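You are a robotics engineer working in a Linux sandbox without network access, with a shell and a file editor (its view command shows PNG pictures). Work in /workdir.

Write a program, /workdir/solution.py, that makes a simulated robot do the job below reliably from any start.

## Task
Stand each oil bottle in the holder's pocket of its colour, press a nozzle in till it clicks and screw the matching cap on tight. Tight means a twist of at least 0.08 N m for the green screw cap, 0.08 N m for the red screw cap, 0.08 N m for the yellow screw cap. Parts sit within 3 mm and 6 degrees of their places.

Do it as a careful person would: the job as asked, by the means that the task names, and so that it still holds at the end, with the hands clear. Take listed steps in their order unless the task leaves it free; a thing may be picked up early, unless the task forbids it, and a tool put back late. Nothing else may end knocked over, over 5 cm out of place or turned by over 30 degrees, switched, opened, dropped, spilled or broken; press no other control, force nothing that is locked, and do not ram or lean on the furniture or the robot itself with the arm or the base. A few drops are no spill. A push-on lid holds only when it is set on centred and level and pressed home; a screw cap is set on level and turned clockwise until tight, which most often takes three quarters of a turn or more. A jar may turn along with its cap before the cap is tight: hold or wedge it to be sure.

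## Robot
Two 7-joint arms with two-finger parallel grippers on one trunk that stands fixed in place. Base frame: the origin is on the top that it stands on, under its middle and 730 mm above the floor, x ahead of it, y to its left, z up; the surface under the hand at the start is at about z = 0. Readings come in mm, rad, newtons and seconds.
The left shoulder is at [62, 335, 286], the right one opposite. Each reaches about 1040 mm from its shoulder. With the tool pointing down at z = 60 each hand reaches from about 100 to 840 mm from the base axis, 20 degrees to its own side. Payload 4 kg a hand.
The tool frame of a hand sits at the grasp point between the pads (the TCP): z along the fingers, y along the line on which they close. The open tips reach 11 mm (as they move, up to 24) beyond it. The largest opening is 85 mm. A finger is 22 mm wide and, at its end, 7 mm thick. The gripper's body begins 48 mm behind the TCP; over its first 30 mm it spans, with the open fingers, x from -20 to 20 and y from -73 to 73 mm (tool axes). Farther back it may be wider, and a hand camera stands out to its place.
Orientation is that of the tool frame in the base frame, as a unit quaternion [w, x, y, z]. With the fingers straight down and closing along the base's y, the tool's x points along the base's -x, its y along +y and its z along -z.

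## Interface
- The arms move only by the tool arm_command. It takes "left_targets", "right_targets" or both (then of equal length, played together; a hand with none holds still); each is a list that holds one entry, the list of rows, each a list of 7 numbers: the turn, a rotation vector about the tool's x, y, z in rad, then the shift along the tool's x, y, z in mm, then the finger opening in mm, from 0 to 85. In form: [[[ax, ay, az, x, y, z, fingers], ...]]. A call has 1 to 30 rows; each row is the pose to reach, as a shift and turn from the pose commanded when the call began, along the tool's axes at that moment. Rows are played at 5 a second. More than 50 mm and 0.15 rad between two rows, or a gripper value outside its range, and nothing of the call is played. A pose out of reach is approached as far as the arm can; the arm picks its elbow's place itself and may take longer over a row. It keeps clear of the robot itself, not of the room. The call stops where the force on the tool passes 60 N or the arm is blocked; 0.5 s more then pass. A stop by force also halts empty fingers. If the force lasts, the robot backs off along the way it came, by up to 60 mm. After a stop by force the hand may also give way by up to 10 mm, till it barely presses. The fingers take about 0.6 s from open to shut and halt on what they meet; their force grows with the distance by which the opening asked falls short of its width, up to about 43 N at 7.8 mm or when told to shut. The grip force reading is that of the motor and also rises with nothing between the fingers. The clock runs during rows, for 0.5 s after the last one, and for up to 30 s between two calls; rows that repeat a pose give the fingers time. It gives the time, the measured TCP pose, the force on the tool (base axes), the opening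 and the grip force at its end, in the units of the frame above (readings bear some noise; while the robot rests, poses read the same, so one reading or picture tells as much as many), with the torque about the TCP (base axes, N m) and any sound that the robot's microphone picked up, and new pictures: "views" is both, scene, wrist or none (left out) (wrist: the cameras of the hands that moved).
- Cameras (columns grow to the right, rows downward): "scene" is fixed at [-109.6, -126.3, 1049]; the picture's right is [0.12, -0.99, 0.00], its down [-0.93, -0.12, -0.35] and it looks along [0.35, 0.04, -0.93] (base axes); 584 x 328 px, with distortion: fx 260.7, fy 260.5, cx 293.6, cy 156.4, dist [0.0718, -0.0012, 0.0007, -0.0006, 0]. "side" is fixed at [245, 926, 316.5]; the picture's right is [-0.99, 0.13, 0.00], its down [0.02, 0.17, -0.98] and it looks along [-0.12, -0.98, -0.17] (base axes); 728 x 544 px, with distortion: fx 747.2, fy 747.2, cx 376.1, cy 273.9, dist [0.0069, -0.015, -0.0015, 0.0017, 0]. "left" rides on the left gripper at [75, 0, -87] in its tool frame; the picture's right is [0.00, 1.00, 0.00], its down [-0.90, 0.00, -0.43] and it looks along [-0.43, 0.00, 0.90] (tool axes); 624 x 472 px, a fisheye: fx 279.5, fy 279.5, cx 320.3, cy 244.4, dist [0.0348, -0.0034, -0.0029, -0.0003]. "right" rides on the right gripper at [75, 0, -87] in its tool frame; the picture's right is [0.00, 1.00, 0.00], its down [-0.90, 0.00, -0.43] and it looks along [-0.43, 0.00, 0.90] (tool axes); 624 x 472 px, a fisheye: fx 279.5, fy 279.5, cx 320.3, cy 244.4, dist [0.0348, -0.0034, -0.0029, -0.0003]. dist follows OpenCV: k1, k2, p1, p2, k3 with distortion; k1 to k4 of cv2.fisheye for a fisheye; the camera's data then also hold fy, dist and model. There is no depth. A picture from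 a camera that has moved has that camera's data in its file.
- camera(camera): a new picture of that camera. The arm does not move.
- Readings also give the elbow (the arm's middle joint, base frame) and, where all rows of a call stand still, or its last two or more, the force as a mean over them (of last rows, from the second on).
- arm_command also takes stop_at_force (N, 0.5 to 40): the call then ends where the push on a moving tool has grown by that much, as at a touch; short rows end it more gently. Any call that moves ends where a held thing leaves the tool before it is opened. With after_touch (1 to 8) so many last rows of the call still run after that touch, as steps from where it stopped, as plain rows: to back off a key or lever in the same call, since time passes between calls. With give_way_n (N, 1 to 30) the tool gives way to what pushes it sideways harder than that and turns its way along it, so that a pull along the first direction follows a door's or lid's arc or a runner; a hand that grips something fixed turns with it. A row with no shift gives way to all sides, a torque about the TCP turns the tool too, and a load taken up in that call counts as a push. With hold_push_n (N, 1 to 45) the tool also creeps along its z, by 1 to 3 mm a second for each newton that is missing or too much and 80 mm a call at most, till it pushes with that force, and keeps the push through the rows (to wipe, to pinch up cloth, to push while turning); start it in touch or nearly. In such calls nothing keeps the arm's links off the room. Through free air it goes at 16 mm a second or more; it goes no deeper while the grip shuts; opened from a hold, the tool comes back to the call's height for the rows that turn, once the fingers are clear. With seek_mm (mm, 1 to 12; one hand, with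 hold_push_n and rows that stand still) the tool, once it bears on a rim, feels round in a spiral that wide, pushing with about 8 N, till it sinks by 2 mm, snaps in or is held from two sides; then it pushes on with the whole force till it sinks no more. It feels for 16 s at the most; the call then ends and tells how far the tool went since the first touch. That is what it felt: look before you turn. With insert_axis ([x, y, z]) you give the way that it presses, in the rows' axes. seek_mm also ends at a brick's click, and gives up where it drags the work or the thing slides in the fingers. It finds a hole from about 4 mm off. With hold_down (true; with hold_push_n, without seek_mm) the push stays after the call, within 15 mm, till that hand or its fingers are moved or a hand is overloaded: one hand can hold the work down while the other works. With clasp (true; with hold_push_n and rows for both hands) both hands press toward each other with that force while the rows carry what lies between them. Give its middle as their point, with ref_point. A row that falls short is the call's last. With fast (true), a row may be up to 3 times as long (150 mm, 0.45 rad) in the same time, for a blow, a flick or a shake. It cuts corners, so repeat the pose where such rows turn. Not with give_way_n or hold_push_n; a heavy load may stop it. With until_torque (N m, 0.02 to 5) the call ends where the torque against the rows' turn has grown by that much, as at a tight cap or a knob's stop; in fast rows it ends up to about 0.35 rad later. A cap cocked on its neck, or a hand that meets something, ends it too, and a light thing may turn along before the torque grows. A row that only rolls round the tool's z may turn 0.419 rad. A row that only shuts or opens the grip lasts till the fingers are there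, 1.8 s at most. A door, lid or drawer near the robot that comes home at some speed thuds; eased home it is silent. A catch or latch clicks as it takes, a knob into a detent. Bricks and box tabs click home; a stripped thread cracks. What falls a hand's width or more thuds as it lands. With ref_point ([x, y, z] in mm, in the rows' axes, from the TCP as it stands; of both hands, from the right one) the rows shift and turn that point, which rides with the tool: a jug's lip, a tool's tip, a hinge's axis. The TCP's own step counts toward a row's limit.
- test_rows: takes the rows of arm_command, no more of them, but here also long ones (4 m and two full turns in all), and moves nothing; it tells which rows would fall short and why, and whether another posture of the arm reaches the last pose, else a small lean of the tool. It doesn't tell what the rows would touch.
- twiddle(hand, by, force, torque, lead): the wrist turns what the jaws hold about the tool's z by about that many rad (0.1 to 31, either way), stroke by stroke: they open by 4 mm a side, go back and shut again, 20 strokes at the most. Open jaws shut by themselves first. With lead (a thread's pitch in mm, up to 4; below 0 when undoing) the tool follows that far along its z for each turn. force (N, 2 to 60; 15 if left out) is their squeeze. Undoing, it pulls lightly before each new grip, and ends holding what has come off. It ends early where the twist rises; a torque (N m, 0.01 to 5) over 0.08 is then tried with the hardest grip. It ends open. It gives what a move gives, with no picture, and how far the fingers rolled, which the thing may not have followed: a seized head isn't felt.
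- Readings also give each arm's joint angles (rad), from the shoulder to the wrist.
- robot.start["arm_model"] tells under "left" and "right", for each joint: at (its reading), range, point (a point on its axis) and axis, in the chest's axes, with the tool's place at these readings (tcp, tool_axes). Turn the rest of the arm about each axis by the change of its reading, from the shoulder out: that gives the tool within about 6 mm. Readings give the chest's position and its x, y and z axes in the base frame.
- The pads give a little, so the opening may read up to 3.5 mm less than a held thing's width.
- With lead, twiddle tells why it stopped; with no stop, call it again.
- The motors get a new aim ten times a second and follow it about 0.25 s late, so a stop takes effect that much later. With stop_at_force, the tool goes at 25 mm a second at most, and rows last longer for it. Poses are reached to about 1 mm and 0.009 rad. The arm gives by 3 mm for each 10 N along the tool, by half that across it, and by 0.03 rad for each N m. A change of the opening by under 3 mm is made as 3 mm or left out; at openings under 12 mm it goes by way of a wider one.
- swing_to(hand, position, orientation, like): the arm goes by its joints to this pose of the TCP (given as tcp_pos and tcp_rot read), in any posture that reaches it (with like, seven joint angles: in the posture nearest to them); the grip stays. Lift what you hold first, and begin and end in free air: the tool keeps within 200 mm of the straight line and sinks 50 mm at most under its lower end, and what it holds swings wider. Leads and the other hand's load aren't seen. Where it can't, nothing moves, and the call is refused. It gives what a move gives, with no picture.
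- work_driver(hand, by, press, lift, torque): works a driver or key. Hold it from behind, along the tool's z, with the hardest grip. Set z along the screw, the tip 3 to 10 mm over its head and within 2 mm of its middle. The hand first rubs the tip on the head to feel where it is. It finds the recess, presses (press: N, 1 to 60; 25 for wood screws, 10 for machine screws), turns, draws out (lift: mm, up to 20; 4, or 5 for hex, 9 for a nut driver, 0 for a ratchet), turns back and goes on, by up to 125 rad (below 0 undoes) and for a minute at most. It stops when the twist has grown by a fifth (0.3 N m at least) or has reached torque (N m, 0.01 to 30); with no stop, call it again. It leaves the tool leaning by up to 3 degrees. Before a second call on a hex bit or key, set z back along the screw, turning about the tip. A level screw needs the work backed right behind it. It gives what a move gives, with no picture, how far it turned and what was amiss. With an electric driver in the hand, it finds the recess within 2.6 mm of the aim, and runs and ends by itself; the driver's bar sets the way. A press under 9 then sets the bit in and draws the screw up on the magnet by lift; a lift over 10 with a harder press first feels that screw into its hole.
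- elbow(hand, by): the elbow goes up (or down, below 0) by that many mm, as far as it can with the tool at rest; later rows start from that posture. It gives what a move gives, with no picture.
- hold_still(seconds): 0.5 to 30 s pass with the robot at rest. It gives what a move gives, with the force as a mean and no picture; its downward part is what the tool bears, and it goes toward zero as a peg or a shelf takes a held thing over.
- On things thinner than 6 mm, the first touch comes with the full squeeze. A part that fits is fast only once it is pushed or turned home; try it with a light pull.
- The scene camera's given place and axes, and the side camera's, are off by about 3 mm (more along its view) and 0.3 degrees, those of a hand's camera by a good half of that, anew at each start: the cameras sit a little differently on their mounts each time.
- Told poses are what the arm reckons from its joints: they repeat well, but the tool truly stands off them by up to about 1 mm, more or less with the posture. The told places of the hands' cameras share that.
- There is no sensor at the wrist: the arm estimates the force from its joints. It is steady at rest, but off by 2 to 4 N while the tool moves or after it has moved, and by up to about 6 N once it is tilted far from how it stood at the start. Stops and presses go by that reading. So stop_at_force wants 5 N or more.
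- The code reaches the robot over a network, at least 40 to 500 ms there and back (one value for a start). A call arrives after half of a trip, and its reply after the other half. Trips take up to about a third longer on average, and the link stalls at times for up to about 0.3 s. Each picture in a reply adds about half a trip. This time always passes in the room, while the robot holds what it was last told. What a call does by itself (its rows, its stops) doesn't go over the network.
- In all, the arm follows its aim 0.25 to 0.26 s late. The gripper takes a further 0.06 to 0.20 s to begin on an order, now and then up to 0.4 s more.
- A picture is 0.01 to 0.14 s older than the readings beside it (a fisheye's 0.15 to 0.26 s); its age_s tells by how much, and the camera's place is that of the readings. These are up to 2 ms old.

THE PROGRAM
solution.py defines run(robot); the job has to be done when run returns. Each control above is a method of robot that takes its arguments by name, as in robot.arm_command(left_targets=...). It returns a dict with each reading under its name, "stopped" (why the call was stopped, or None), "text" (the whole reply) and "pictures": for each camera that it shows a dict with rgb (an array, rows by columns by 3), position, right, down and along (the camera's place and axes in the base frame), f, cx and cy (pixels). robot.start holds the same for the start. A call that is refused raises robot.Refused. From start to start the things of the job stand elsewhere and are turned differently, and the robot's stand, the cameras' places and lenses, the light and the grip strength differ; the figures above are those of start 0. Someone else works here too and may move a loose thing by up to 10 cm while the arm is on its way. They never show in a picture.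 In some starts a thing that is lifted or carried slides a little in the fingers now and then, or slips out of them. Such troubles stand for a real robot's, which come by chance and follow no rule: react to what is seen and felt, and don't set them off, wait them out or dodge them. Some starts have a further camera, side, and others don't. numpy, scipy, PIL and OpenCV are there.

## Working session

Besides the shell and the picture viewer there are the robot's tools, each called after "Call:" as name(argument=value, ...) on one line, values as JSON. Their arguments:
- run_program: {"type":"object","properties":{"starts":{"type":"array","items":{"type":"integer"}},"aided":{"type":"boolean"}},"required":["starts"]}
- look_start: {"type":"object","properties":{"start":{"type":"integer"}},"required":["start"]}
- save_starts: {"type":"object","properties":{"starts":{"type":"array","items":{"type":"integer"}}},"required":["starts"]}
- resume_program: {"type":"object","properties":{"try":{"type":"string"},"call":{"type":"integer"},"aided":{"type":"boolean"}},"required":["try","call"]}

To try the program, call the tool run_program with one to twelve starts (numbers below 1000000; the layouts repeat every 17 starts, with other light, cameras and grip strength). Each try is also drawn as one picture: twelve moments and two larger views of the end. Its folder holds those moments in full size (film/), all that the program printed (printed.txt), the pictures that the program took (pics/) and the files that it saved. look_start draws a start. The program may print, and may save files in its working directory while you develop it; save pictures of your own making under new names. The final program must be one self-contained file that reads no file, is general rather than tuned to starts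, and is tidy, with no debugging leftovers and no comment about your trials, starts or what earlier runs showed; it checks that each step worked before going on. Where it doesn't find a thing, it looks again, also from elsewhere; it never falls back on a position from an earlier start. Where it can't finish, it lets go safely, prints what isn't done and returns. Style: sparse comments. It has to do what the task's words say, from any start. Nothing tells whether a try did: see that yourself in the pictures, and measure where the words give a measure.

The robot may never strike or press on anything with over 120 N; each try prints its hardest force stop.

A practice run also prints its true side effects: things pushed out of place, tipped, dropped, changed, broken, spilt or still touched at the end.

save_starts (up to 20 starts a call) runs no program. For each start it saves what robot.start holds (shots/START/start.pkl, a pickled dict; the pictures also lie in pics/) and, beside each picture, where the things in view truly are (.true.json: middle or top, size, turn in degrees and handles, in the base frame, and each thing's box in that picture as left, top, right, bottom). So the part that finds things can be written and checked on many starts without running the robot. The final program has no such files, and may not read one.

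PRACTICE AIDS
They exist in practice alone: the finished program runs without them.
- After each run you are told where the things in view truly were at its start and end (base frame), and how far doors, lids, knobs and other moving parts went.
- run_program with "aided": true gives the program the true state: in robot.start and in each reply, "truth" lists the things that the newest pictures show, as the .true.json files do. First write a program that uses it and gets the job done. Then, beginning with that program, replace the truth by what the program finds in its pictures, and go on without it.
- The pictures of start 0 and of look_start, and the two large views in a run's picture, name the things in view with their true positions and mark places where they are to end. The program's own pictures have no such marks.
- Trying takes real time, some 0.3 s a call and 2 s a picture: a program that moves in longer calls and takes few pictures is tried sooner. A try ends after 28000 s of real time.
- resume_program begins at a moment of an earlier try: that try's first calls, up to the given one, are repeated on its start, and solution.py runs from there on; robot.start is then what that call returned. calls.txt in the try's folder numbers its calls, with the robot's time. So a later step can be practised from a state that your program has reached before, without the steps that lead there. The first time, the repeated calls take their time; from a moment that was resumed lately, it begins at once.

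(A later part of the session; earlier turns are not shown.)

```bash
cd /workdir; cat src/e_vision.py src/f_scene.py
```

```text
# ---------------------------------------------------------------- seeing

def ramp(value, low, high):
    return np.clip((value - low) / (high - low), 0, 1)


def log_colour(rgb):
    """Redness, blueness and lightness."""
    log = np.log(rgb + np.float32(5))
    return np.stack([log[..., 0] - log[..., 1], log[..., 2] - log[..., 1], log.mean(-1)], -1)


# How well a colour, taken relative to the table's, goes with each material.
TONES = {
    "green": lambda a, b, l: ramp(-a, 0.1, 0.3) * ramp(-b, -0.15, 0.0),
    "red": lambda a, b, l: ramp(a + 0.35 * b, 0.22, 0.45),
    "yellow": lambda a, b, l: ramp(-b, 0.3, 0.65) * ramp(0.07 - 0.27 * b - a, -0.05, 0.05) * ramp(a, -0.25, -0.1),
    "white": lambda a, b, l: np.clip(l + 2 * np.minimum(b, 0.2) - 2 * np.maximum(abs(a + 0.05) - 0.1, 0), -0.6, 1.5),
    "wood": lambda a, b, l: ramp(a - 0.4 * b, 0.1, 0.25) * ramp(a + 0.27 * b, -0.02, 0.08) * ramp(-b, 0.0, 0.1),
    "light": lambda a, b, l: 5 + 1.5 * l,
}
TABLE_POINTS = np.stack(np.meshgrid(np.arange(0, 760, 12.0), np.arange(-450, 560, 12.0), [0.0]), -1).reshape(-1, 3)


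class View:
    """A picture, its camera, and the parts of the robot that were in the way."""

    def __init__(self, picture, tool=None, screens=()):
        self.R = np.array([picture["right"], picture["down"], picture["along"]])
        self.told = self.eye = np.array(picture["position"], float)
        self.K = np.array([[picture["f"], 0, picture["cx"]], [0, picture["fy"], picture["cy"]], [0, 0, 1]])
        self.dist, self.fisheye = np.array(picture["dist"], float), picture["model"] == "fisheye"
        self.rgb, self.tool, self.screens = picture["rgb"], tool, list(screens)
        self.trust = 1.0 if tool is not None else 0.3
        self.table = np.array([0.1, -0.25, 4.6])

    def table_colours(self, solids):
        points = TABLE_POINTS[self.sees(TABLE_POINTS, solids)]
        return log_colour(self.sample(self.project(points))), length(points - self.eye) ** -2.0

    def gauge(self, tint, solids):
        """Takes the bare table, whose tint in this camera is known, as the reference for all colours."""
        colours, weight = self.table_colours(solids)
        bare = length((colours[:, :2] - tint) / (0.04, 0.07)) < 1
        self.table = np.append(tint, np.average(colours[bare, 2], 0, weight[bare]) if bare.sum() > 10 else 4.5)

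    def project(self, points):
        x, y, z = np.moveaxis((points - self.eye) @ self.R.T, -1, 0)
        d = self.dist
        if self.fisheye:
            r = np.hypot(x, y) + 1e-9
            t = np.minimum(np.arctan2(r, z), 1.5)
            s = t * (1 + t ** 2 * (d[0] + t ** 2 * (d[1] + t ** 2 * (d[2] + t ** 2 * d[3])))) / r
            u, v = x * s, y * s
        else:
            z = np.maximum(z, np.hypot(x, y) / 1.7 + 1e-9)
            x, y = x / z, y / z
            r = x * x + y * y
            s = 1 + r * (d[0] + r * (d[1] + r * d[4]))
            u, v = x * s + 2 * d[2] * x * y + d[3] * (r + 2 * x * x), y * s + d[2] * (r + 2 * y * y) + 2 * d[3] * x * y
        return np.stack([u, v], -1) * self.K.diagonal()[:2] + self.K[:2, 2]

    def rays(self, pixels):
        undistort = cv2.fisheye.undistortPoints if self.fisheye else cv2.undistortPoints
        flat = undistort(np.array(pixels, float).reshape(-1, 1, 2), self.K, self.dist).reshape(-1, 2)
        return unit(np.c_[flat, np.ones(len(flat))] @ self.R)

    def sees(self, points, solids=()):
        """Which points are in the picture and not behind a solid."""
        flat = points.reshape(-1, 3)
        size = np.array(self.rgb.shape[1::-1])
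        seen = (np.abs(self.project(flat) - size / 2) < size / 2 - 4).all(1)
        seen &= unit(flat - self.eye) @ self.R[2] > (0.55 if self.fisheye else 0.52)
        for solid in self.screens + list(solids):
            index = np.flatnonzero(seen)
            start = (self.eye - solid.T[:3, 3]) @ solid.T[:3, :3]
            if (np.abs(start) > solid.half).any():
                way = solid.T[:3, :3].T @ (flat[index] - self.eye).T + 1e-9
                middle, span = -start[:, None] / way, np.array(solid.half)[:, None] / np.abs(way)
                seen[index] = np.maximum((middle - span).max(0), 0) > np.minimum((middle + span).min(0), 1)
        return seen.reshape(points.shape[:-1])

    def narrowed(self, solids, point, size):
        """This view with just those screens and solids that may hide a thing at a point."""
        view, way = copy.copy(self), np.linspace(self.eye, point, 24)
        view.screens = [s for s in self.screens + list(solids)
                        if s.distance(way).min() < size + s.r / 2 + length(self.eye - point) / 40]
        return view

    def sample(self, pixels):
        flat = pixels.reshape(-1, 2)
        rgb = [map_coordinates(self.rgb[..., k], flat.T[::-1], np.float32, 1, "nearest") for k in range(3)]
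        return np.stack(rgb, -1).reshape(*pixels.shape[:-1], 3)

    def tone(self, name, rgb):
        return TONES[name](*np.moveaxis(log_colour(rgb) - self.table, -1, 0))

    def scale(self, point):
        """Pixels for each mm at a point."""
        return self.K[0, 0] / length(point - self.eye)

    def outline(self, pieces):
        """Points on the silhouette of convex pieces, and the outward normals there in the picture."""
        middle = np.vstack(pieces).mean(0)
        R = frame(self.R[1], unit(np.vstack(pieces) - self.eye).mean(0))
        step = max(1.5 / self.scale(middle), np.ptp(np.vstack(pieces), axis=0).max() / 60)

        def flatten(points):
            local = (points - self.eye) @ R
            return (1000 * local[:, :2] / np.maximum(local[:, 2:], 1)).astype(np.float32)

        rims = [piece[cv2.convexHull(flatten(piece), returnPoints=False)[:, 0]] for piece in pieces]
        points, tangents = [], []
        for rim in rims:
            edges = np.roll(rim, -1, 0) - rim
            ends = np.cumsum(length(edges))
            along = np.arange(step / 2, ends[-1], step)
            k = np.searchsorted(ends, along)
            on = rim[k] + edges[k] - unit(edges[k]) * (ends[k] - along)[:, None]
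            free = np.ones(len(on), bool)
            for other in rims:
                if other is not rim:
                    corners = flatten(other)
                    sides, to = unit(np.roll(corners, -1, 0) - corners), flatten(on)[:, None] - corners
                    free &= (sides[:, 0] * to[..., 1] - sides[:, 1] * to[..., 0]).min(1) < -0.3
            points.append(on[free])
            tangents.append(unit(edges[k])[free])
        points = np.vstack(points)
        tangents = unit(self.project(points + 0.1 * np.vstack(tangents)) - self.project(points))
        return points, tangents[:, ::-1] * (1, -1)

    def edges(self, points, normals, tone, reach):
        """Offset in pixels of the material's edge along each normal, and how plain that edge is."""
        steps = np.arange(-int(2 * reach) - 4, int(2 * reach) + 5) / 2
        rgb = self.sample(self.project(points)[:, None] + steps[:, None] * normals[:, None])
        rgb = gaussian_filter1d(rgb, 1.0, axis=1)
        match = self.tone(tone, rgb)
        contrast = np.clip(match[:, :-8] - match[:, 8:], 0, 1) * ramp(match[:, :-8], -0.3, 0.2)
        slope = length(rgb[:, 5:-3] - rgb[:, 3:-5])
        best = np.argmax(contrast * np.sqrt(slope) * (1 - 0.5 * (steps[4:-4] / reach) ** 2), 1)
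        rows = np.arange(len(best))[:, None]
        near = np.clip(best[:, None] + np.arange(-2, 3), 0, slope.shape[1] - 1)
        weight = (slope[rows, near] - slope[rows, near].min(1, keepdims=True)) ** 2 + 1e-6
        return (steps[4 + near] * weight).sum(1) / weight.sum(1), contrast[rows[:, 0], best]


# Flat patches with a plain edge: outline, the way they face, and their tone, or None for a dark hole.
MARKS = {"bottle": [(ring(BOTTLE_HEIGHT, 6.5), Z, None)]
         + [(np.array([(x, side * 14, z) for x in (-14.3, 14.3) for z in (35, 79)]), side * Y, "white") for side in (1, -1)],
         "holder": [(ring(HOLDER_HEIGHT, 24.8, 15.3, 7.5, cx=k * POCKET_PITCH), Z, None) for k in (-1, 0, 1)]}
# Below these heights an outline is blurred by shadows and reflections.
PLAIN_ABOVE = {"bottle": 65.0, "holder": 3.0}
Model = namedtuple("Model", "pieces tone marks above")
Fit = namedtuple("Fit", "T score seen")


def model_of(kind, colour):
    return Model(SHAPES[kind], colour, MARKS.get(kind, []), PLAIN_ABOVE.get(kind, -1.0))


def contour(view, model, T, solids=()):
    """The visible edges of a model as (points, normals, tone), and the share of them that is visible."""
    points, normals = view.outline([apply(T, piece) for piece in model.pieces])
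    plain = (points - T[:3, 3]) @ T[:3, 2] > model.above
    lines = [(points[plain], normals[plain], model.tone)]
    for corners, facing, tone in model.marks:
        if unit(view.eye - apply(T, corners.mean(0))) @ T[:3, :3] @ facing > (0.12 if tone else 0.3):
            points, normals = view.outline([apply(T, corners)])
            lines.append((points, normals, tone) if tone else (points, -normals, "light"))
    seen = [view.sees(points, solids) for points, _, _ in lines]
    lines = [(points[s], normals[s], tone) for (points, normals, tone), s in zip(lines, seen) if s.any()]
    return lines, np.concatenate(seen).sum() / max(sum(map(len, seen)), 1)


def robust_step(J, offset, trust, spread):
    step = np.zeros(J.shape[1])
    for softness in (3, 1.5, 1, 1):
        weight = trust / (1 + ((offset - J @ step) / (spread * softness)) ** 2)
        step = np.linalg.solve(J.T * weight @ J + 0.05 * np.eye(len(step)), J.T * weight @ offset)
    return step


def fit(views, model, T, solids=(), shifts=(X, Y), turns=(Z,), reach=8.0):
    """Moves a model along shifts and about turns until its outline lies on the edges in the views."""
    middle = (np.vstack(model.pieces).min(0) + np.vstack(model.pieces).max(0)) / 2
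    size = length(np.vstack(model.pieces) - middle).max()
    views = [view.narrowed(solids, apply(T, middle), size + reach) for view in views]
    views = [view for view in views if view.sees(apply(T, np.vstack(model.pieces))).any()]
    moves = np.array([np.r_[v, 0, 0, 0] for v in shifts] + [np.r_[0, 0, 0, v] / size for v in turns]).reshape(-1, 6)
    for reach in np.geomspace(reach, min(reach, 1.0), 6) if len(moves) else ():
        centre, rows = apply(T, middle), [np.zeros((0, len(moves) + 3))]
        for view in views:
            pixels = max(reach * view.scale(centre), 2.0 if view.tool is not None else 3.0)
            for points, normals, tone in contour(view, model, T)[0]:
                offset, plain = view.edges(points, normals, tone, pixels)
                nudged = points + 0.1 * (moves[:, None, :3] + np.cross(moves[:, None, 3:], points - centre))
                slopes = 10 * ((view.project(nudged) - view.project(points)) * normals).sum(-1)
                rows.append(np.c_[slopes.T, offset, ramp(plain, 0.05, 0.5) * view.trust ** 2, 0 * offset + pixels / 3])
        rows = np.vstack(rows)
        twist = robust_step(rows[:, :-3], *rows[:, -3:].T) @ moves
        R = turn(twist[3:])
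        T = pose(centre + twist[:3] - R @ centre, R) @ T
    score = weight = seen = 0.0
    for view in views:
        lines, share = contour(view, model, T)
        scale = view.scale(apply(T, middle))
        slack = max(0.8, 0.6 * scale, 0.012 * size * scale) * (1 if view.tool is not None else 2.5)
        if share > 0.15:
            offset, plain = np.hstack([view.edges(*line, 2 * slack) for line in lines])
            score += np.mean(ramp(plain, 0.1, 0.45) * np.exp(-0.5 * (offset / slack) ** 2)) * share * scale * view.trust
            weight += share * scale * view.trust
            seen += share * min(1.0, 1.6 * scale if size < 80 else 1) * (view.trust if size < 200 else 1)
    return Fit(T, score / max(weight, 1e-6), seen)


def table_tint(views):
    """The commonest tint of the table in views of one camera."""
    tints = np.vstack([view.table_colours([])[0][:, :2] for view in views] + [[(0.1, -0.25)]])
    tints = tints[length((tints - (0.1, -0.25)) / (0.17, 0.22)) < 1]
    near = length((tints[::max(1, len(tints) // 150), None] - tints) / (0.03, 0.05)) < 1
    return tints[near[np.argmax(near.sum(1))]].mean(0)


def spots(z, xs, ys, cy=0.0):
    """Points at every pairing of the given x and y, to both sides."""
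    return np.unique([(i * x, cy + j * y, z) for x in xs for y in ys for i in (1, -1) for j in (1, -1)], axis=0)


# For the search: cell size, number of headings, points that should show the thing and points that should not.
PROBES = {
    "holder": (6, 30, [spots(41, (0, 42, 85, 122), [26]), spots(41, (42, 122), [0])],
               [spots(41, (20, 60, 110), [52]), spots(41, (0, 12, 73, 85, 97, 148), [0])]),
    "stand": (6, 18, [spots(14, (20, 56), [12])], [spots(14, (0, 45), [34]), spots(14, [80], [10])]),
    "carton": (14, 24, [spots(z, (0, 80, 160), (0, 120)) for z in (15, 185)],
               [spots(z, *xy) for z in (0, 200) for xy in (((0, 130), [175]), ([215], (0, 100)))]),
    "leaflet": (10, 60, [spots(z, (0, 100, 190), [0], 0.6 * z - 95) for z in (20, 130, 245)],
                [spots(z, xs, [0], 0.6 * z - 95) for z, xs in ((20, [240]), (130, [240]), (245, [240]), (300, (0, 150)))]
                + [spots(0, (0, 100, 190), [0], -125)]),
    "bottle": (4, 1, [ring(z, 8, n=2) for z in (12, 55, 95)], [ring(z, 38, n=3) for z in (55, 95)]),
    "cap": (4, 1, [ring(14, 6, n=2)], [ring(14, 30, n=3)]),
    "nozzle": (3, 1, [ring(11, 3, n=2)], [ring(11, 20, n=3)]),
}


def search(views, kind, tone, area, solids, count):
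    """The likeliest places (x, y, heading) of a thing that rests on the level z of an area."""
    cell, headings, inside, outside = PROBES[kind]
    (x0, x1), (y0, y1), level = area
    margin = int(length(np.vstack(outside)[:, :2]).max() / cell) + 2
    xs, ys = (np.arange(a - margin * cell, b + margin * cell, cell) for a, b in ((x0, x1), (y0, y1)))
    layers = {}
    for z in set(np.vstack(inside + outside)[:, 2]):
        points = np.stack(np.broadcast_arrays(xs[:, None], ys, float(z + level)), -1).astype(np.float32)
        total, weight = 0.0, 0.1
        for view in views:
            seen = view.sees(points[1::3, 1::3], solids).astype(np.float32)
            seen = cv2.resize(seen, points.shape[1::-1]) ** 2 * view.scale(points)
            rgb = cv2.remap(view.rgb, view.project(points).astype(np.float32), None, cv2.INTER_LINEAR)
            total, weight = total + seen * np.maximum(view.tone(tone, rgb), 0), weight + seen
        layers[z] = (total / weight).astype(np.float32)
    angles = np.arange(headings) / headings * (2 * np.pi if kind == "leaflet" else np.pi)
    scores = np.zeros((headings, len(xs) - 2 * margin, len(ys) - 2 * margin), np.float32)
    for score, angle in zip(scores, angles):
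        for points, sign in ((np.vstack(inside), 1), (np.vstack(outside), -1)):
            for (i, j, _), z in zip(np.round(points @ turn(angle * Z).T / cell).astype(int) + margin, points[:, 2]):
                score += sign / len(points) * layers[z][i:i + score.shape[0], j:j + score.shape[1]]
    best = scores.max(0)
    peaks = np.argwhere((best == maximum_filter(best, 7)) & (best > 0.12))
    peaks = peaks[np.argsort(-best[tuple(peaks.T)])[:count]]
    return [(xs[i + margin], ys[j + margin], angles[scores[:, i, j].argmax()]) for i, j in peaks]


def open_end(views, T, solids):
    """Evidence that the foot of a cap is its open end; below zero, its top is."""
    evidence = 0.0
    for z, sign in ((0.0, 1), (CAP_HEIGHT, -1)):
        rim, inside = apply(T, ring(z, 12.5)), apply(T, np.vstack([ring(z, 3, n=3), ring(z, 7, n=4)]))
        for view in views:
            facing = -sign * unit(view.eye - rim.mean(0)) @ T[:3, 2]
            if facing > 0.2 and view.sees(inside, solids).mean() > 0.8:
                light = [log_colour(view.sample(view.project(points)))[:, 2] for points in (rim, inside)]
                depth = np.clip(np.median(light[0]) - np.median(light[1]), 0, 0.44)
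                dbg('end', sign, view.name, round(facing, 2), round(view.scale(rim[0]), 2), round(np.median(light[0]) - np.median(light[1]), 2)) if VERB else 0  #DBG
                evidence += sign * (depth / 0.22 - 1) * min(1, (facing * view.scale(rim[0]) / 0.5) ** 2) * view.trust
    return evidence


VERB = False  #DBG
def camera_error(views):
    """How far a hand camera sits from its told place, in the tool's axes, as the open finger pads show it."""
    lines = [((11, 49.2, 7), (11, 49.2, -22), 20), ((11, 44, 7), (11, 44, -22), 12), ((-7, 42.5, 10.9), (7, 42.5, 10.9), 20),
             ((-10.7, 42.5, 5), (-10.7, 42.5, -21), 24), ((11, 44, 7.2), (11, 48, 8), 6)]
    points = np.vstack([np.linspace(*line) * (1, side, 1) for line in lines for side in (1, -1)])
    smooth = [cv2.GaussianBlur(np.sqrt(view.rgb.astype(np.float32)), (0, 0), 0.9) for view in views]
    edges = np.sqrt(np.median([length(np.dstack([cv2.Sobel(s, -1, 1, 0), cv2.Sobel(s, -1, 0, 1)])) for s in smooth], 0))
    view, error = views[0], np.zeros(3)
    for step, n in ((0.6, 11), (0.2, 4), (0.06, 4)):
        tries = error + step * np.array(list(itertools.product(range(-n, n + 1), repeat=3)))
        pixels = view.project(apply(view.tool, points - tries[:, None]) + view.eye - view.told)
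        error = tries[map_coordinates(edges, np.moveaxis(pixels, -1, 0)[::-1], order=1).sum(1).argmax()]
    return error


# ---------------------------------------------------------------- where things are

FIXTURE_AREA = ((0, 1100), (-850, 850), 0.0)
PART_AREA = ((-80, 860), (-620, 700), 0.0)
SURE = 0.45


def lying(count, y=Z):
    return [turn(k * np.pi / 4 * Z) @ frame(y, X) for k in range(count)]


# The ways in which a part may rest, the usual ones first.
POSTURES = {"bottle": [[turn(k * np.pi / 4 * Z) for k in range(4)], lying(8) + lying(8, Y)],
            "cap": [lying(4) + [np.eye(3)]], "nozzle": [lying(8) + [np.eye(3)]]}


class Scene:
    """What is known of the things on the table."""

    def __init__(self):
        self.fixtures = [Thing("leaflet", "white"), Thing("carton", "wood"), Thing("holder", "white"),
                         Thing("stand", "wood")]
        self.holder = self.fixtures[2]
        self.bottles = [Thing("bottle", colour) for colour in COLOURS]
        self.caps = [Thing("cap", colour) for colour in COLOURS]
        self.nozzles = [Thing("nozzle", "white") for _ in COLOURS]
        self.parts = self.bottles + self.caps + self.nozzles
        self.things = self.fixtures + self.parts
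        self.pockets = self.held = None

    def pocket(self, colour):
        return self.holder.T @ pose((self.pockets[colour], 0, POCKET_FLOOR))

    def solids(self, *without):
        return [s for thing in self.things if thing.T is not None and thing not in without for s in thing.solids()]

    def level(self, thing):
        """Height of what a loose part rests on."""
        return apply(thing.T, np.vstack(SHAPES[thing.kind]))[:, 2].min()

    def on_table(self, points):
        return np.ones(len(points), bool)

    def missing(self):
        return [thing for thing in self.things if thing.T is None]

    def fit(self, views, thing, T, reach=8.0):
        spin = () if thing.kind in ("cap", "nozzle") and abs(T[2, 2]) > 0.9 else (Z,)
        return fit(views, model_of(thing.kind, thing.colour), T, self.solids(thing), turns=spin, reach=reach)

    def has_room(self, thing, T):
        core = apply(T, 0.5 * np.vstack(SHAPES[thing.kind]) + Z * height(thing.kind) / 4)
        return clearance(core, 0.0, self.solids(thing) + MAST[:1]) > 0

    def sightings(self, views, thing, area):
        """Fits of a thing at the likeliest places in an area, the best first."""
        kind, level, screens = thing.kind, area[2], self.solids(thing)
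        if thing in self.fixtures:
            screens = [s for other in self.fixtures if other.T is not None for s in other.solids()]
            places = search(views, kind, thing.colour, area, screens, 5)
            fits = [self.fit(views, thing, standing(place, place[2]), 3 * PROBES[kind][0]) for place in places]
            return sorted(fits, key=lambda f: -f.score)
        fits = []
        for postures, probe in zip(POSTURES[kind], (kind, "cap")):
            for place in search(views, probe, thing.colour, area, screens, 8 if kind == "nozzle" else 3):
                tries = [resting(kind, place, R, level) for R in postures]
                tries = [self.fit(views, thing, T, 8 if probe == kind else 25) for T in tries if self.has_room(thing, T)]
                fits += sorted(tries, key=lambda f: -f.score)[:1]
            if any(f.score > SURE for f in fits):
                break
        return sorted(fits, key=lambda f: -f.score)

    def find(self, views, things=None):
        """Looks for things all over the table."""
        found = {}
        for thing in things or self.missing():
            if str(thing) not in found:
                found[str(thing)] = self.sightings(views, thing, PART_AREA if thing in self.parts else FIXTURE_AREA)
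                dbg(thing, [(round(f.score, 2), round(f.seen, 1)) for f in found[str(thing)]]) if VERB else 0  #DBG
            for f in found[str(thing)]:
                if f.score > SURE and f.seen > 0.55 and self.has_room(thing, f.T):
                    thing.T, thing.views, thing.evidence = f.T, [], 0.0
                    self.remember(thing, views)
                    dbg("found", thing, thing.centre.round(1), thing.axis.round(2), round(f.score, 2), round(f.seen, 1))  #DBG
                    break

    def remember(self, thing, views):
        """Keeps the views that show a thing best, and turns a cap's pose end for end if they call for it."""
        model, solids = model_of(thing.kind, thing.colour), self.solids(thing)
        worth = {view: contour(view, model, thing.T, solids)[1] * view.scale(thing.centre) * view.trust
                 for view in thing.views + views}
        thing.views = [view for view in sorted(worth, key=worth.get, reverse=True)[:4] if worth[view] > 0.02]
        if thing.kind == "cap":
            thing.evidence += open_end(views, thing.T, solids)
            if thing.evidence < 0:
                thing.T, thing.evidence = thing.T @ pose(Z * CAP_HEIGHT, turn(np.pi * Y)), -thing.evidence

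    def follow(self, view):
        """Checks all loose things against a new view, and refines their poses or finds where they have gone."""
        for thing in self.things:
            if thing.T is None or thing.home or thing is self.held or view in thing.views:
                continue
            f = self.fit([view], thing, thing.T, 6 if thing in self.parts else 12)
            if f.seen < 0.15 or thing in self.fixtures and f.score < SURE:
                continue
            if thing.kind == "nozzle" and view.scale(thing.centre) > 0.75 and f.seen > 0.6:
                tries = [resting("nozzle", thing.centre, R, self.level(thing)) for R in POSTURES["nozzle"][0]]
                other = max((self.fit([view], thing, T) for T in tries), key=lambda f: f.score)
                if other.score > max(SURE, f.score + 0.05) and other.T[:3, 2] @ thing.axis < 0.9:
                    f, thing.T, thing.views = other, other.T, []
            shift = length(apply(f.T, Z * height(thing.kind) / 2) - thing.centre)
            if f.score > SURE and shift < (3 + 2 / view.scale(thing.centre) if thing in self.parts else 12):
                self.remember(thing, [view])
                if view in thing.views:
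                    thing.T = self.fit(thing.views, thing, thing.T, 4).T
            elif f.seen > 0.7:
                dbg("doubt", thing, round(f.score, 2), round(f.seen, 2), round(shift, 1))  #DBG
                before = thing.T
                self.find([view], [thing])
                if thing.T is before and f.score < 0.3:
                    dbg("lost", thing)  #DBG
                    thing.lose()

    def read_labels(self, views):
        """Tells which pocket has which colour from the labels on the holder's side."""
        solids, places = self.solids(self.holder), (-POCKET_PITCH, 0, POCKET_PITCH)
        votes = np.zeros((3, 3))
        for side, view, (k, x) in itertools.product((1, -1), views, enumerate(places)):
            points = apply(self.holder.T, [(x + dx, side * 35, z) for dx in range(-28, 29, 7) for z in (12, 20, 28)])
            facing = side * unit(view.eye - points.mean(0)) @ self.holder.T[:3, 1]
            if facing * view.scale(points[0]) > 0.08:
                rgb, seen = view.sample(view.project(points)), view.sees(points, solids)
                votes[k] += [np.mean(view.tone(colour, rgb) * seen) for colour in COLOURS]
        orders = sorted(itertools.permutations(range(3)), key=lambda order: -votes[order, range(3)].sum())
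        dbg("labels", votes.round(1).tolist())  #DBG
        if votes[orders[0], range(3)].sum() > votes[orders[1], range(3)].sum() + 0.6:
            self.pockets = {colour: places[k] for colour, k in zip(COLOURS, orders[0])}
```

```bash
cd /workdir; cat src/g_plan.py src/h_eyes.py src/i_job.py
```

```text
# ---------------------------------------------------------------- planning

SAFE_HEIGHT = 160.0
STANDOFF = {"bottle": 70.0, "cap": 55.0, "nozzle": 55.0}
SWIVELS = (0.0, 0.4, -0.4, 0.8, -0.8, 1.2, -1.2)
# Along the axis of each part: the stretch that the pads can hold, and how low they may reach for it to go home.
GRIP_ZONE = {"bottle": (20, 86, 64), "cap": (0, 38, 9), "nozzle": (8, 18, 6.5)}

Grip = namedtuple("Grip", "T tool width cost direct")
Pick = namedtuple("Pick", "cost hand grip opening way high q")
Plan = namedtuple("Plan", "thing pick goal hover path target")


def back(T, by):
    return T @ pose((0, 0, -by))


def closing_frames(thing):
    """The part's pose, turned about its axis so that its y is a line on which the jaws may close."""
    if thing.kind == "bottle":
        frames = [(thing.T @ pose(R=turn(k * np.pi / 2 * Z)), 46.0 if k % 2 else 28.0, 2.0 * (k % 2)) for k in range(4)]
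        return [f for f in frames if abs(f[0][2, 1]) < 0.2]
    width = 28.0 if thing.kind == "cap" else 18.0
    if abs(thing.axis[2]) > 0.9:
        return [(thing.T @ pose(R=turn(a * DEG * Z)), width, 0.0) for a in range(0, 360, 15)]
    level = pose(thing.T[:3, 3], frame(np.cross(Z, thing.axis), thing.axis))
    rolls = (0, 15, -15, 30, -30) if thing.kind == "cap" else (0, 12, -12)
    return [(level @ pose(R=turn((roll + half) * DEG * Z)), width, abs(roll) / 8) for roll in rolls for half in (0, 180)]


def grips(thing, floor):
    """Ways to hold a part that rests at the height floor."""
    low, high, lowest = GRIP_ZONE[thing.kind]
    for T, width, cost in closing_frames(thing):
        tip, balls = tip_reach(width), hand_balls(width + 6)
        corners = np.array([(11, 0, tip), (-11, 0, tip), (-11, 0, tip - 37), (11, 0, tip - 37)])
        edge = np.linspace(corners, np.roll(corners, 1, 0), 60).reshape(-1, 3)
        for lean in range(-170, 181, 10):
            R = turn(lean * DEG * Y) @ downward()
            if (T[:3, :3] @ R)[2, 2] > -0.25:
                continue
            across, _, along = (edge @ R.T).T
            side, depth = -1 if lean > 0 else 1, 11.0 if thing.kind != "cap" else 11 + abs(np.sin(lean * DEG))
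            shift = side * (depth - (side * across).max())
            if abs(T[2, 0]) > 0.5:
                room = (apply(T @ pose((shift, 0, 0), R), balls[:, :3])[:, 2] - balls[:, 3]).min() - floor - 1.8
                shift, depth = shift + min(room, 0) / -T[2, 0], depth + min(room, 0) / abs(T[2, 0])
            if depth < 3.5:
                continue
            held = along[np.abs(across + shift) < 0.5]
            over_neck = along[np.abs(across + shift) < (5.5 if thing.kind == "nozzle" else 99)]
            for rise, direct in ((lowest - over_neck.min(), True), ((low + high - held.min() - held.max()) / 2, False)):
                contact = min(high, held.max() + rise) - max(low, held.min() + rise)
                if contact > 4 and (abs(lean) <= 80 if direct else thing.kind != "bottle" or not thing.upright):
                    tool = T @ pose((shift, 0, rise), R)
                    yield Grip(T, tool, width, cost + 8 / contact + 6 * (1 + tool[2, 2]), direct)
    if thing.kind != "bottle" and abs(thing.axis[2]) < 0.2:
        width = height(thing.kind)
        for side, lean in itertools.product((1, -1), range(-60, 61, 15)):
            tool = pose(thing.centre, frame(side * thing.axis, -Z) @ turn(lean * DEG * Y))
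            corner = apply(tool, [(x, 0, tip_reach(width)) for x in (-11, 11)])
            corner = corner[corner[:, 2].argmin()] if lean else corner.mean(0)
            tool = moved(tool, np.append(thing.centre[:2], floor + 2) - corner)
            yield Grip(thing.T, tool, width, 5 + 6 * (1 + tool[2, 2]), False)


class Planner:
    """Finds grips, postures and paths that keep clear of everything known."""

    def __init__(self, body, scene):
        self.body, self.scene = body, scene
        self.last_hand, self.refused = None, []

    def postures(self, hand, tools, solids):
        """For each tool pose and swivel, the joint angles and what they cost; the cost is inf where they won't do."""
        arm = self.body.arms[hand]
        q = np.stack([arm.solve(tools, swivel) for swivel in SWIVELS], 1)
        cost, slack = np.full(q.shape[:2], np.inf), arm.slack(q)
        good = (slack > 0.08) & (q[..., 3] > 0.4)
        if good.any():
            gap = arm.link_clearance(q[good], solids + self.body.own_solids(hand, True)[1])
            cost[good] = np.where(gap > 12, 30 / np.maximum(gap, 1) + 0.25 / slack[good], np.inf)
        return q, cost + np.abs(SWIVELS) + 0.5 * (hand != self.last_hand)

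    def follows(self, hand, q, poses, solids):
        """The posture at the end of a path, or None if the arm can't go along it."""
        arm = self.body.arms[hand]
        postures = arm.follow(q, poses)
        if postures is not None and arm.link_clearance(postures, solids + self.body.own_solids(hand, True)[1]).min() > 8:
            return postures[-1]

    def gaps(self, hand, tools, opening, solids, offsets=(pose(),), shifts=(0 * Z,)):
        """Least gap of the hand at each of the tools, moved by offsets in its own axes and by shifts."""
        poses = np.stack([tools @ offset + np.pad(np.reshape(shift, (3, 1)), ((0, 1), (3, 0)))
                          for offset in offsets for shift in shifts])
        gaps = hand_clearance(poses.reshape(-1, 4, 4), hand_balls(opening), solids + self.body.own_solids(hand, True)[0], 12)
        return gaps.reshape(len(poses), -1).min(0) - 99 * (gaps.reshape(len(poses), -1) < 0).any(0)

    def way_up(self, hand, T, opening, solids):
        """A direction in which the hand can leave for the safe height, and its pose there."""
        balls = hand_balls(opening)
        rise = max(SAFE_HEIGHT + 25 - (apply(T, balls[:, :3])[:, 2] - balls[:, 3]).min(), 1.0)
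        ways = [Z, unit(Z - T[:3, 2]), -T[:3, 2]] + [unit(2 * Z + heading(a)) for a in np.arange(8) * np.pi / 4]
        least = min(self.gaps(hand, T[None], opening, solids)[0] - 1, 8)
        for way in ways:
            high = moved(T, way / max(way[2], 0.4) * rise)
            gaps = self.gaps(hand, between(T, high, 15), opening, solids)
            if way[2] > 0.4 and gaps.min() > least and gaps[-1] > 11:
                yield way / way[2], high

    def picks(self, thing, direct):
        """Ways to take a part from where it is, the easiest first."""
        scene, standoff = self.scene, STANDOFF[thing.kind]
        solids = scene.solids(thing)
        options = [g for g in grips(thing, scene.level(thing)) if g.direct or not direct]
        options = [g for g in options if not any(apart(g.tool, T)[0] < 8 and apart(g.tool, T)[1] < 0.2 for T in self.refused)]
        picks = []
        for hand, width in itertools.product(HANDS, {g.width for g in options}):
            same = [g for g in options if g.width == width]
            tools = np.array([g.tool for g in same])
            q, cost = self.postures(hand, tools, solids)
            index = np.flatnonzero(np.isfinite(cost).any(1))
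            if len(index):
                shut = self.gaps(hand, tools[index], width, solids, shifts=(0 * Z, 10 * Z, 20 * Z))
                offsets = [back(pose(), d) for d in np.linspace(0, standoff, 5)]
                plays = np.array([9.0, 6.0, 3.5])
                gaps = np.array([np.minimum(shut, self.gaps(hand, tools[index], width + 2 * play, solids, offsets))
                                 for play in plays])
                risk = np.where(gaps > 1.5, 12 / np.maximum(gaps, 1) + 10 / plays[:, None], np.inf)
                for i, risk, play in zip(index, risk.min(0), plays[risk.argmin(0)]):
                    picks += [Pick(same[i].cost + risk + cost[i, k], hand, same[i], width + 2 * play, None, None, q[i, k])
                              for k in np.argsort(cost[i])[:3] if np.isfinite(risk + cost[i, k])]
        return sorted(picks, key=lambda pick: pick.cost)

    def approach(self, thing, pick):
        """Completes a pick with the way down to it; also gives the posture at the grip."""
        solids, before = self.scene.solids(thing), back(pick.grip.tool, STANDOFF[thing.kind])
        q = self.follows(pick.hand, pick.q, [pick.grip.tool], solids)
        for way, high in self.way_up(pick.hand, before, pick.opening, solids + thing.solids()) if q is not None else ():
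            top = self.follows(pick.hand, q, through([pick.grip.tool, before, high], 40), solids)
            if top is not None:
                return pick._replace(way=way, high=high, q=top), q
        return None, None

    def drops(self, thing, pick, goals, hover, solids):
        """What it costs to let go of the part at each of the goals."""
        grip = pick.grip
        tools = goals @ inverse(grip.T) @ grip.tool
        cost = self.postures(pick.hand, tools, solids)[1].min(1)
        good = np.isfinite(cost)
        if good.any():
            gaps = np.minimum(self.gaps(pick.hand, tools[good], grip.width, solids, shifts=np.linspace(0, hover, 3)[:, None] * Z),
                              self.gaps(pick.hand, tools[good], grip.width + 12, solids,
                                        [back(pose(), d) for d in np.linspace(0, STANDOFF[thing.kind], 4)]))
            lowest = hand_clearance(tools[good], hand_balls(grip.width), [])
            cost[good] += np.where((gaps > 4) & (lowest > 1.2), 30 / np.maximum(gaps, 1), np.inf)
        spin = length(turn_vector(grip.tool[:3, :3].T @ tools[:, :3, :3]))
        return cost + 6 * (1 + tools[:, 2, 2]) + 0.7 * spin

    def carry(self, thing, hand, q, start, way, held, width, goal, hover):
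        """Tool poses that take a held part from a clear start to hover above its goal, or None."""
        solids, end = self.scene.solids(thing), goal @ inverse(held)
        over = moved(end, hover * Z)
        balls = np.vstack([hand_balls(width), thing_balls(thing.kind, held)])
        around = solids + self.body.own_solids(hand, True)[0]
        aside = unit(np.cross(Z, over[:3, 3] - start[:3, 3]))
        tries = 0
        for rise, detour in sorted(itertools.product((0, 45, 90, 135, 190, 250), (0, 70, -70, 150, -150)),
                                   key=lambda o: o[0] + 0.4 * abs(o[1])):
            a = moved(start, way * rise)
            b = moved(over, Z * max(12, a[2, 3] - over[2, 3]))
            middle = between(a, b, 1e9, 1e9)[0]
            middle[:3, :3] = a[:3, :3] @ turn(turn_vector(a[:3, :3].T @ b[:3, :3]) / 2)
            middle[:3, 3] = (a[:3, 3] + b[:3, 3]) / 2 + detour * aside
            if hand_clearance(through([a, middle, b], 12, 0.05), balls, around).min() < 9:
                continue
            if hand_clearance(through([start, a], 12), balls, around).min() < 1:
                continue
            path = through([start, a, middle, b, over], 30, 0.12)
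            last = self.follows(hand, q, [*path, end, back(end, STANDOFF[thing.kind])], solids)
            if last is not None:
                return path
            tries += 1
            if tries > 2:
                break

    def transfer(self, thing, picks, goals_for, hover, target=None, accept=None, patience=25):
        """The easiest plan that takes a part to one of the goals that goals_for gives for a grip."""
        solids = self.scene.solids(thing, target) + (target.solids()[:1] if target else [])
        options, known = [], {}
        for pick in picks:
            key = (pick.hand, (inverse(pick.grip.T) @ pick.grip.tool).round(1).tobytes(), pick.grip.T.round(2).tobytes())
            if len(options) > 40 and pick.cost > picks[0].cost + 4:
                break
            if key not in known:
                goals = np.array(goals_for(pick.grip))
                known[key] = goals, self.drops(thing, pick, goals, hover, solids)
            goals, costs = known[key]
            options += [(pick.cost + costs[k] + 0.5 * n, pick, goals[k])
                        for n, k in enumerate(np.argsort(costs)[:8]) if np.isfinite(costs[k])]
        approaches, failures = {}, {}
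        while options and patience:
            _, pick, goal = options.pop(int(np.argmin([cost + failures.get(id(p.grip), 0) for cost, p, _ in options])))
            if id(pick) not in approaches:
                approaches[id(pick)] = self.approach(thing, pick)
            (full, q), grip = approaches[id(pick)], pick.grip
            failures[id(grip)] = failures.get(id(grip), 0) + 0.7
            if full is not None:
                patience -= 1
                start = back(grip.tool, STANDOFF[thing.kind])
                q = self.follows(pick.hand, q, [moved(grip.tool, 15 * Z), start], solids)
                held = inverse(grip.tool) @ grip.T
                path = None if q is None else self.carry(thing, pick.hand, q, start, full.way, held, grip.width, goal, hover)
                if path is not None and (accept is None or accept(goal)):
                    return Plan(thing, full, goal, hover, path, target)

    def seat(self, thing):
        """Where a part belongs: its pose there, the height to come in at, and the bottle that takes it."""
        if thing.kind == "bottle":
            return self.scene.pocket(thing.colour), HOLDER_HEIGHT - POCKET_FLOOR + 8, None
        if thing.kind == "cap":
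            bottle = self.scene.bottles[COLOURS.index(thing.colour)]
            return bottle.T @ pose(Z * 105), 38.0, bottle
        bottle = next(b for b in self.scene.bottles if not any(n.home is b for n in self.scene.nozzles))
        return bottle.T @ pose(Z * (BOTTLE_HEIGHT - PLUG_LENGTH)), PLUG_LENGTH + 7, bottle

    def home(self, thing):
        """A plan that takes a part to its place in one go."""
        seat, hover, target = self.seat(thing)

        def goals(grip):
            spins = range(0, 360, 15) if target else (0, 180) if grip.width < 40 else (90, 270)
            return [seat @ pose(R=turn(spin * DEG * Z)) for spin in spins]

        return self.transfer(thing, self.picks(thing, True), goals, hover, target)

    def free_spots(self, thing):
        """Roomy places on the table, not far from a part and from the holder."""
        scene = self.scene
        points = np.stack(np.meshgrid(np.arange(120, 640, 20.0), np.arange(-400, 500, 20.0), [12.0]), -1).reshape(-1, 1, 3)
        solids = scene.solids(thing) + MAST + [s for arm in self.body.arms.values() for s in arm.column]
        tall = [s for s in solids if s.corners()[:, 2].max() > 90]
        room = np.minimum(clearance(points, 0, solids, 75), clearance(points + 70 * Z, 0, tall, 200) / 1.6)
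        points = points[:, 0]
        worth = room - 0.04 * length(points - thing.centre) - 0.06 * length(points - scene.holder.centre)
        worth[(room < 32) | (length(points - thing.centre) < 25) | ~scene.on_table(points)] = -np.inf
        spots = []
        while len(spots) < 4 and np.isfinite(worth.max()):
            spots.append(points[worth.argmax()])
            worth[length(points - spots[-1]) < 90] = -np.inf
        return spots

    def aside(self, thing, handy):
        """A plan that puts a part down elsewhere, at a pose that handy approves of."""
        spots, before = self.free_spots(thing), thing.T

        def goals(grip):
            rests = [np.eye(3)]
            if abs(thing.axis[2]) < 0.5 and thing.kind != "bottle":
                rests = [grip.T[:3, :3]]
            elif not thing.upright:
                rests += [turn(side * np.pi / 2 * Y) for side in (1, -1)]
            return [resting(thing.kind, spot, turn(a * DEG * Z) @ R) for spot in spots for R in rests for a in range(0, 360, 30)]

        def accept(goal):
            thing.T = goal
            try:
                return handy(thing)
            finally:
                thing.T = before

        return self.transfer(thing, self.picks(thing, False), goals, 15.0, accept=accept) if spots else None


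# ---------------------------------------------------------------- looking about

def other_hand(hand):
    return HANDS[hand == "left"]


class Scout:
    """Takes pictures, and takes the empty hands to where they are needed."""

    def __init__(self, body, scene, planner):
        self.body, self.scene, self.planner = body, scene, planner
        self.first_views = {camera: [] for camera in ("scene", *HANDS)}
        self.tints, self.errors, self.visited = {}, {}, []

    def view(self, camera, picture):
        body, screens = self.body, MAST[:3]
        for hand, arm in body.arms.items():
            links = arm.link_solids(body.joints(hand), body.opening[hand])
            own = links[:2] + finger_solids(body.tool(hand), min(body.width(hand), OPEN))
            screens = screens + arm.column + (own if hand == camera else links)
        view = View(picture, body.tool(camera) if camera in HANDS else None, screens)
        first, fresh = self.first_views[camera], [view]
        if len(first) < 5 and (camera == "scene" or body.width(camera) > OPEN - 1) or not first:
            first.append(view)
            fresh, self.tints[camera] = first, table_tint(first)
            if camera in HANDS:
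                self.errors[camera] = camera_error(first)
        for each in fresh:
            each.gauge(self.tints[camera], self.scene.solids())
            if camera in HANDS:
                each.eye = each.told + each.tool[:3, :3] @ self.errors[camera]
        return view

    def picture(self, camera):
        self.body.call("hold_still", seconds=0.5)
        return self.view(camera, self.body.call("camera", camera=camera)["pictures"][camera])

    def look(self, camera):
        view = self.picture(camera)
        self.scene.follow(view)
        return view

    def ceiling(self):
        """The height above which nothing that is unknown or that someone has moved can stand."""
        return 275.0 if any(thing.T is None and not thing.absent for thing in self.scene.fixtures[:2]) else SAFE_HEIGHT - 25

    def rise(self, hand):
        body, solids = self.body, self.scene.solids(self.scene.held)
        T, balls = body.aim[hand], hand_balls(body.opening[hand])
        if hand_clearance(T[None], balls, [], -self.ceiling())[0] > 20:
            return
        ways = [way for way, _ in self.planner.way_up(hand, T, body.opening[hand], solids)] or [-T[:3, 2], Z]
        lift = self.ceiling() + 45 - (apply(T, balls[:, :3])[:, 2] - balls[:, 3]).min()
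        for way in ways:
            goal = moved(T, way / max(way[2], 0.4) * lift)
            if body.can_follow(hand, between(T, goal)) or way is ways[-1]:
                body.go(hand, goal)
                return

    def travel(self, hand, q):
        """Parks the other arm and swings this one, both above everything."""
        solids = self.scene.solids(self.scene.held) + [slab(self.ceiling())]
        for each in HANDS:
            self.rise(each)
        self.body.park(other_hand(hand), solids)
        self.body.swing(hand, q, solids)
        self.planner.last_hand = hand

    def park(self):
        for hand in HANDS:
            self.rise(hand)
        for hand in sorted(HANDS, key=lambda hand: hand != self.planner.last_hand):
            self.body.park(hand, self.scene.solids() + [slab(self.ceiling())])

    def visit(self, points, weights, facing=None, without=None):
        """Takes a picture from where the points show best, and, where given, from the sides that they face."""
        body, planner, solids = self.body, self.planner, self.scene.solids()
        heights = (330,) if self.ceiling() > 200 else (195, 260, 330)
        tools = np.array([pose(p, downward(a * np.pi / 4)) for a in range(8)
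                          for p in itertools.product(range(90, 760, 70), range(-450, 560, 70), heights)])
        cameras = tools @ CAMERA_IN_TOOL

        def worth(cameras):
            rays = points - cameras[:, None, :3, 3]
            value = weights * ramp(280 / length(rays), 0.4, 0.75 if len(points) > 50 else 1.3)
            if facing is not None:
                value = value * ramp(-(unit(rays) * facing).sum(-1), 0.2, 0.65)
            x, y, z = np.moveaxis(unit(rays) @ cameras[:, :3, :3], -1, 0)
            return value * (z > 0.6) * (y > -0.7) * (y < np.where(np.abs(x) < 0.22, 0.45, 0.1))

        value = worth(cameras).sum(1)
        for eye in self.visited[-6:]:
            value *= 0.3 + 0.7 * ramp(length(cameras[:, :3, 3] - eye), 40, 160)
        index = np.argsort(-value)[:500]
        options = []
        for hand in HANDS:
            q, cost = planner.postures(hand, tools[index], solids + [slab(self.ceiling())])
            cost += 0.3 * np.abs(q - body.joints(hand)).max(-1)
            clear = np.isfinite(cost).any(1) & (planner.gaps(hand, tools[index], OPEN, solids) > 25)
            for i in np.flatnonzero(clear)[:40]:
                k, view, j = np.nanargmin(cost[i]), copy.copy(self.first_views[hand][0]), index[i]
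                view.eye, view.R = cameras[j, :3, 3], cameras[j, :3, :3].T
                view.screens = MAST[:3] + finger_solids(tools[j], OPEN) + [s for arm in body.arms.values() for s in arm.column]
                all_ = worth(cameras[j, None])[0]
                share = all_ @ view.sees(points, self.scene.solids(without)) / max(all_.sum(), 1e-9)
                options.append((value[j] * share / (12 + cost[i, k]), hand, j, q[i, k]))
        for _, hand, j, q in sorted(options, key=lambda option: -option[0])[:5]:
            q = planner.follows(hand, q, [tools[j]], solids)
            if q is not None:
                self.visited.append(cameras[j, :3, 3])
                self.rise(hand)
                if body.opening[hand] < OPEN:
                    body.jaws(hand, OPEN)
                self.travel(hand, q)
                return self.look(hand)
        raise Trouble("no place to look from")

    def search(self, views, looks=10):
        """Looks from more and more places until all things are found."""
        scene, points = self.scene, TABLE_POINTS[::7] + 12 * Z
        for look in range(looks + 1):
            scene.find(views)
            missing = [thing for thing in scene.missing() if not thing.absent]
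            if look >= 5:
                for thing in set(missing) & set(scene.fixtures) - {scene.holder}:
                    thing.absent = True
            if not missing or look == looks:
                return
            middle = (300, 0, 0) if scene.holder.T is None else scene.holder.centre
            centres = [middle if thing.last is None else thing.last[:3, 3] for thing in missing]
            spread = [300 if thing.last is None else 110 + 40 * look for thing in missing]
            weights = sum(np.exp(-0.5 * (length(points - c) / s) ** 2) for c, s in zip(centres, spread))
            weights *= clearance(points[:, None], 0, scene.solids()) > 0
            for view in views:
                weights *= 1 - 0.85 * view.sees(points, scene.solids()) * ramp(view.scale(points), 0.4, 0.65) * view.trust
            views = views + [self.visit(points, weights)]

    def survey(self):
        scene = self.scene
        for hand in HANDS:
            self.view(hand, self.body.robot.start["pictures"][hand])
        self.park()
        views = [self.picture(camera) for camera in ("scene", *HANDS)]
        self.search(views)
        views = [view for first in self.first_views.values() for view in first]
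        for _ in range(4):
            if scene.holder.T is not None and scene.pockets is None:
                scene.read_labels(views)
            if scene.holder.T is not None and scene.pockets is None:
                sides = np.array([(x, y, 20) for x in (-POCKET_PITCH, 0, POCKET_PITCH) for y in (-38, 38)])
                facing = np.sign(sides[:, 1:2]) * scene.holder.T[:3, 1]
                weights = sum(np.maximum((unit(v.eye - scene.holder.centre) * facing).sum(1), 0) * v.trust for v in views)
                views.append(self.visit(apply(scene.holder.T, sides), 1 / (0.5 + weights), facing))

    def inspect(self, thing):
        """Has a closer look at a part as long as it isn't plain which way it points."""
        for _ in range(3):
            if thing.T is None:
                return
            if thing.kind == "cap" and thing.evidence < 0.7:
                facing = np.array([-thing.axis, thing.axis])
                self.visit(thing.centre + 22 * facing, np.ones(2), facing, thing)
            elif max([view.scale(thing.centre) for view in thing.views], default=0) < 0.6:
                self.visit(thing.centre[None], np.ones(1), without=thing)


# ---------------------------------------------------------------- the job

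class Job:
    def __init__(self, robot):
        self.body, self.scene = Body(robot), Scene()
        self.planner = Planner(self.body, self.scene)
        self.scout = Scout(self.body, self.scene, self.planner)

    def take(self, plan):
        """Grips the part and brings it to the start of its path; gives its pose in the tool frame."""
        body, scene, scout = self.body, self.scene, self.scout
        thing, pick = plan.thing, plan.pick
        hand, planned, standoff = pick.hand, thing.T, STANDOFF[thing.kind]

        def corrected():
            if thing.T is None or apart(thing.T, planned)[0] > 8 or apart(thing.T, planned)[1] > 0.3:
                raise Trouble(f"the {thing} is not where it was")
            return thing.T @ inverse(planned) @ pick.grip.tool

        scout.travel(hand, pick.q)
        scout.look(hand)
        tool = corrected()
        body.opening[hand] = pick.opening
        path = through([body.aim[hand], pick.high, back(tool, standoff)], 30)
        if not body.can_follow(hand, np.concatenate([path, through([path[-1], tool, path[-1]]), plan.path])):
            self.planner.refused.append(pick.grip.tool)
            raise Trouble(f"the {hand} arm can't make that move")
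        if not body.play(hand, path):
            raise Trouble(f"the {hand} hand was stopped on its way")
        view = scout.look(hand)
        corrected()
        close = scene.fit([view], thing, thing.T, 3)
        dbg("close", thing, round(close.score, 2), round(close.seen, 2), (close.T - thing.T)[:3, 3].round(1), (close.T - planned)[:3, 3].round(1))  #DBG
        if close.score > SURE and close.seen > 0.4:
            thing.T = close.T
        tool = corrected()
        body.must_go(hand, back(tool, standoff))
        body.must_go(hand, tool, step=5, stop_at_force=8)
        scout.picture(hand)  #DBG
        body.jaws(hand, 0)
        scout.picture(hand)  #DBG
        dbg("width", body.width(hand), pick.grip.width)  #DBG
        scene.held = thing
        body.must_go(hand, moved(tool, 15 * Z), back(pick.grip.tool, standoff), step=15)
        return inverse(pick.grip.tool) @ pick.grip.T
```

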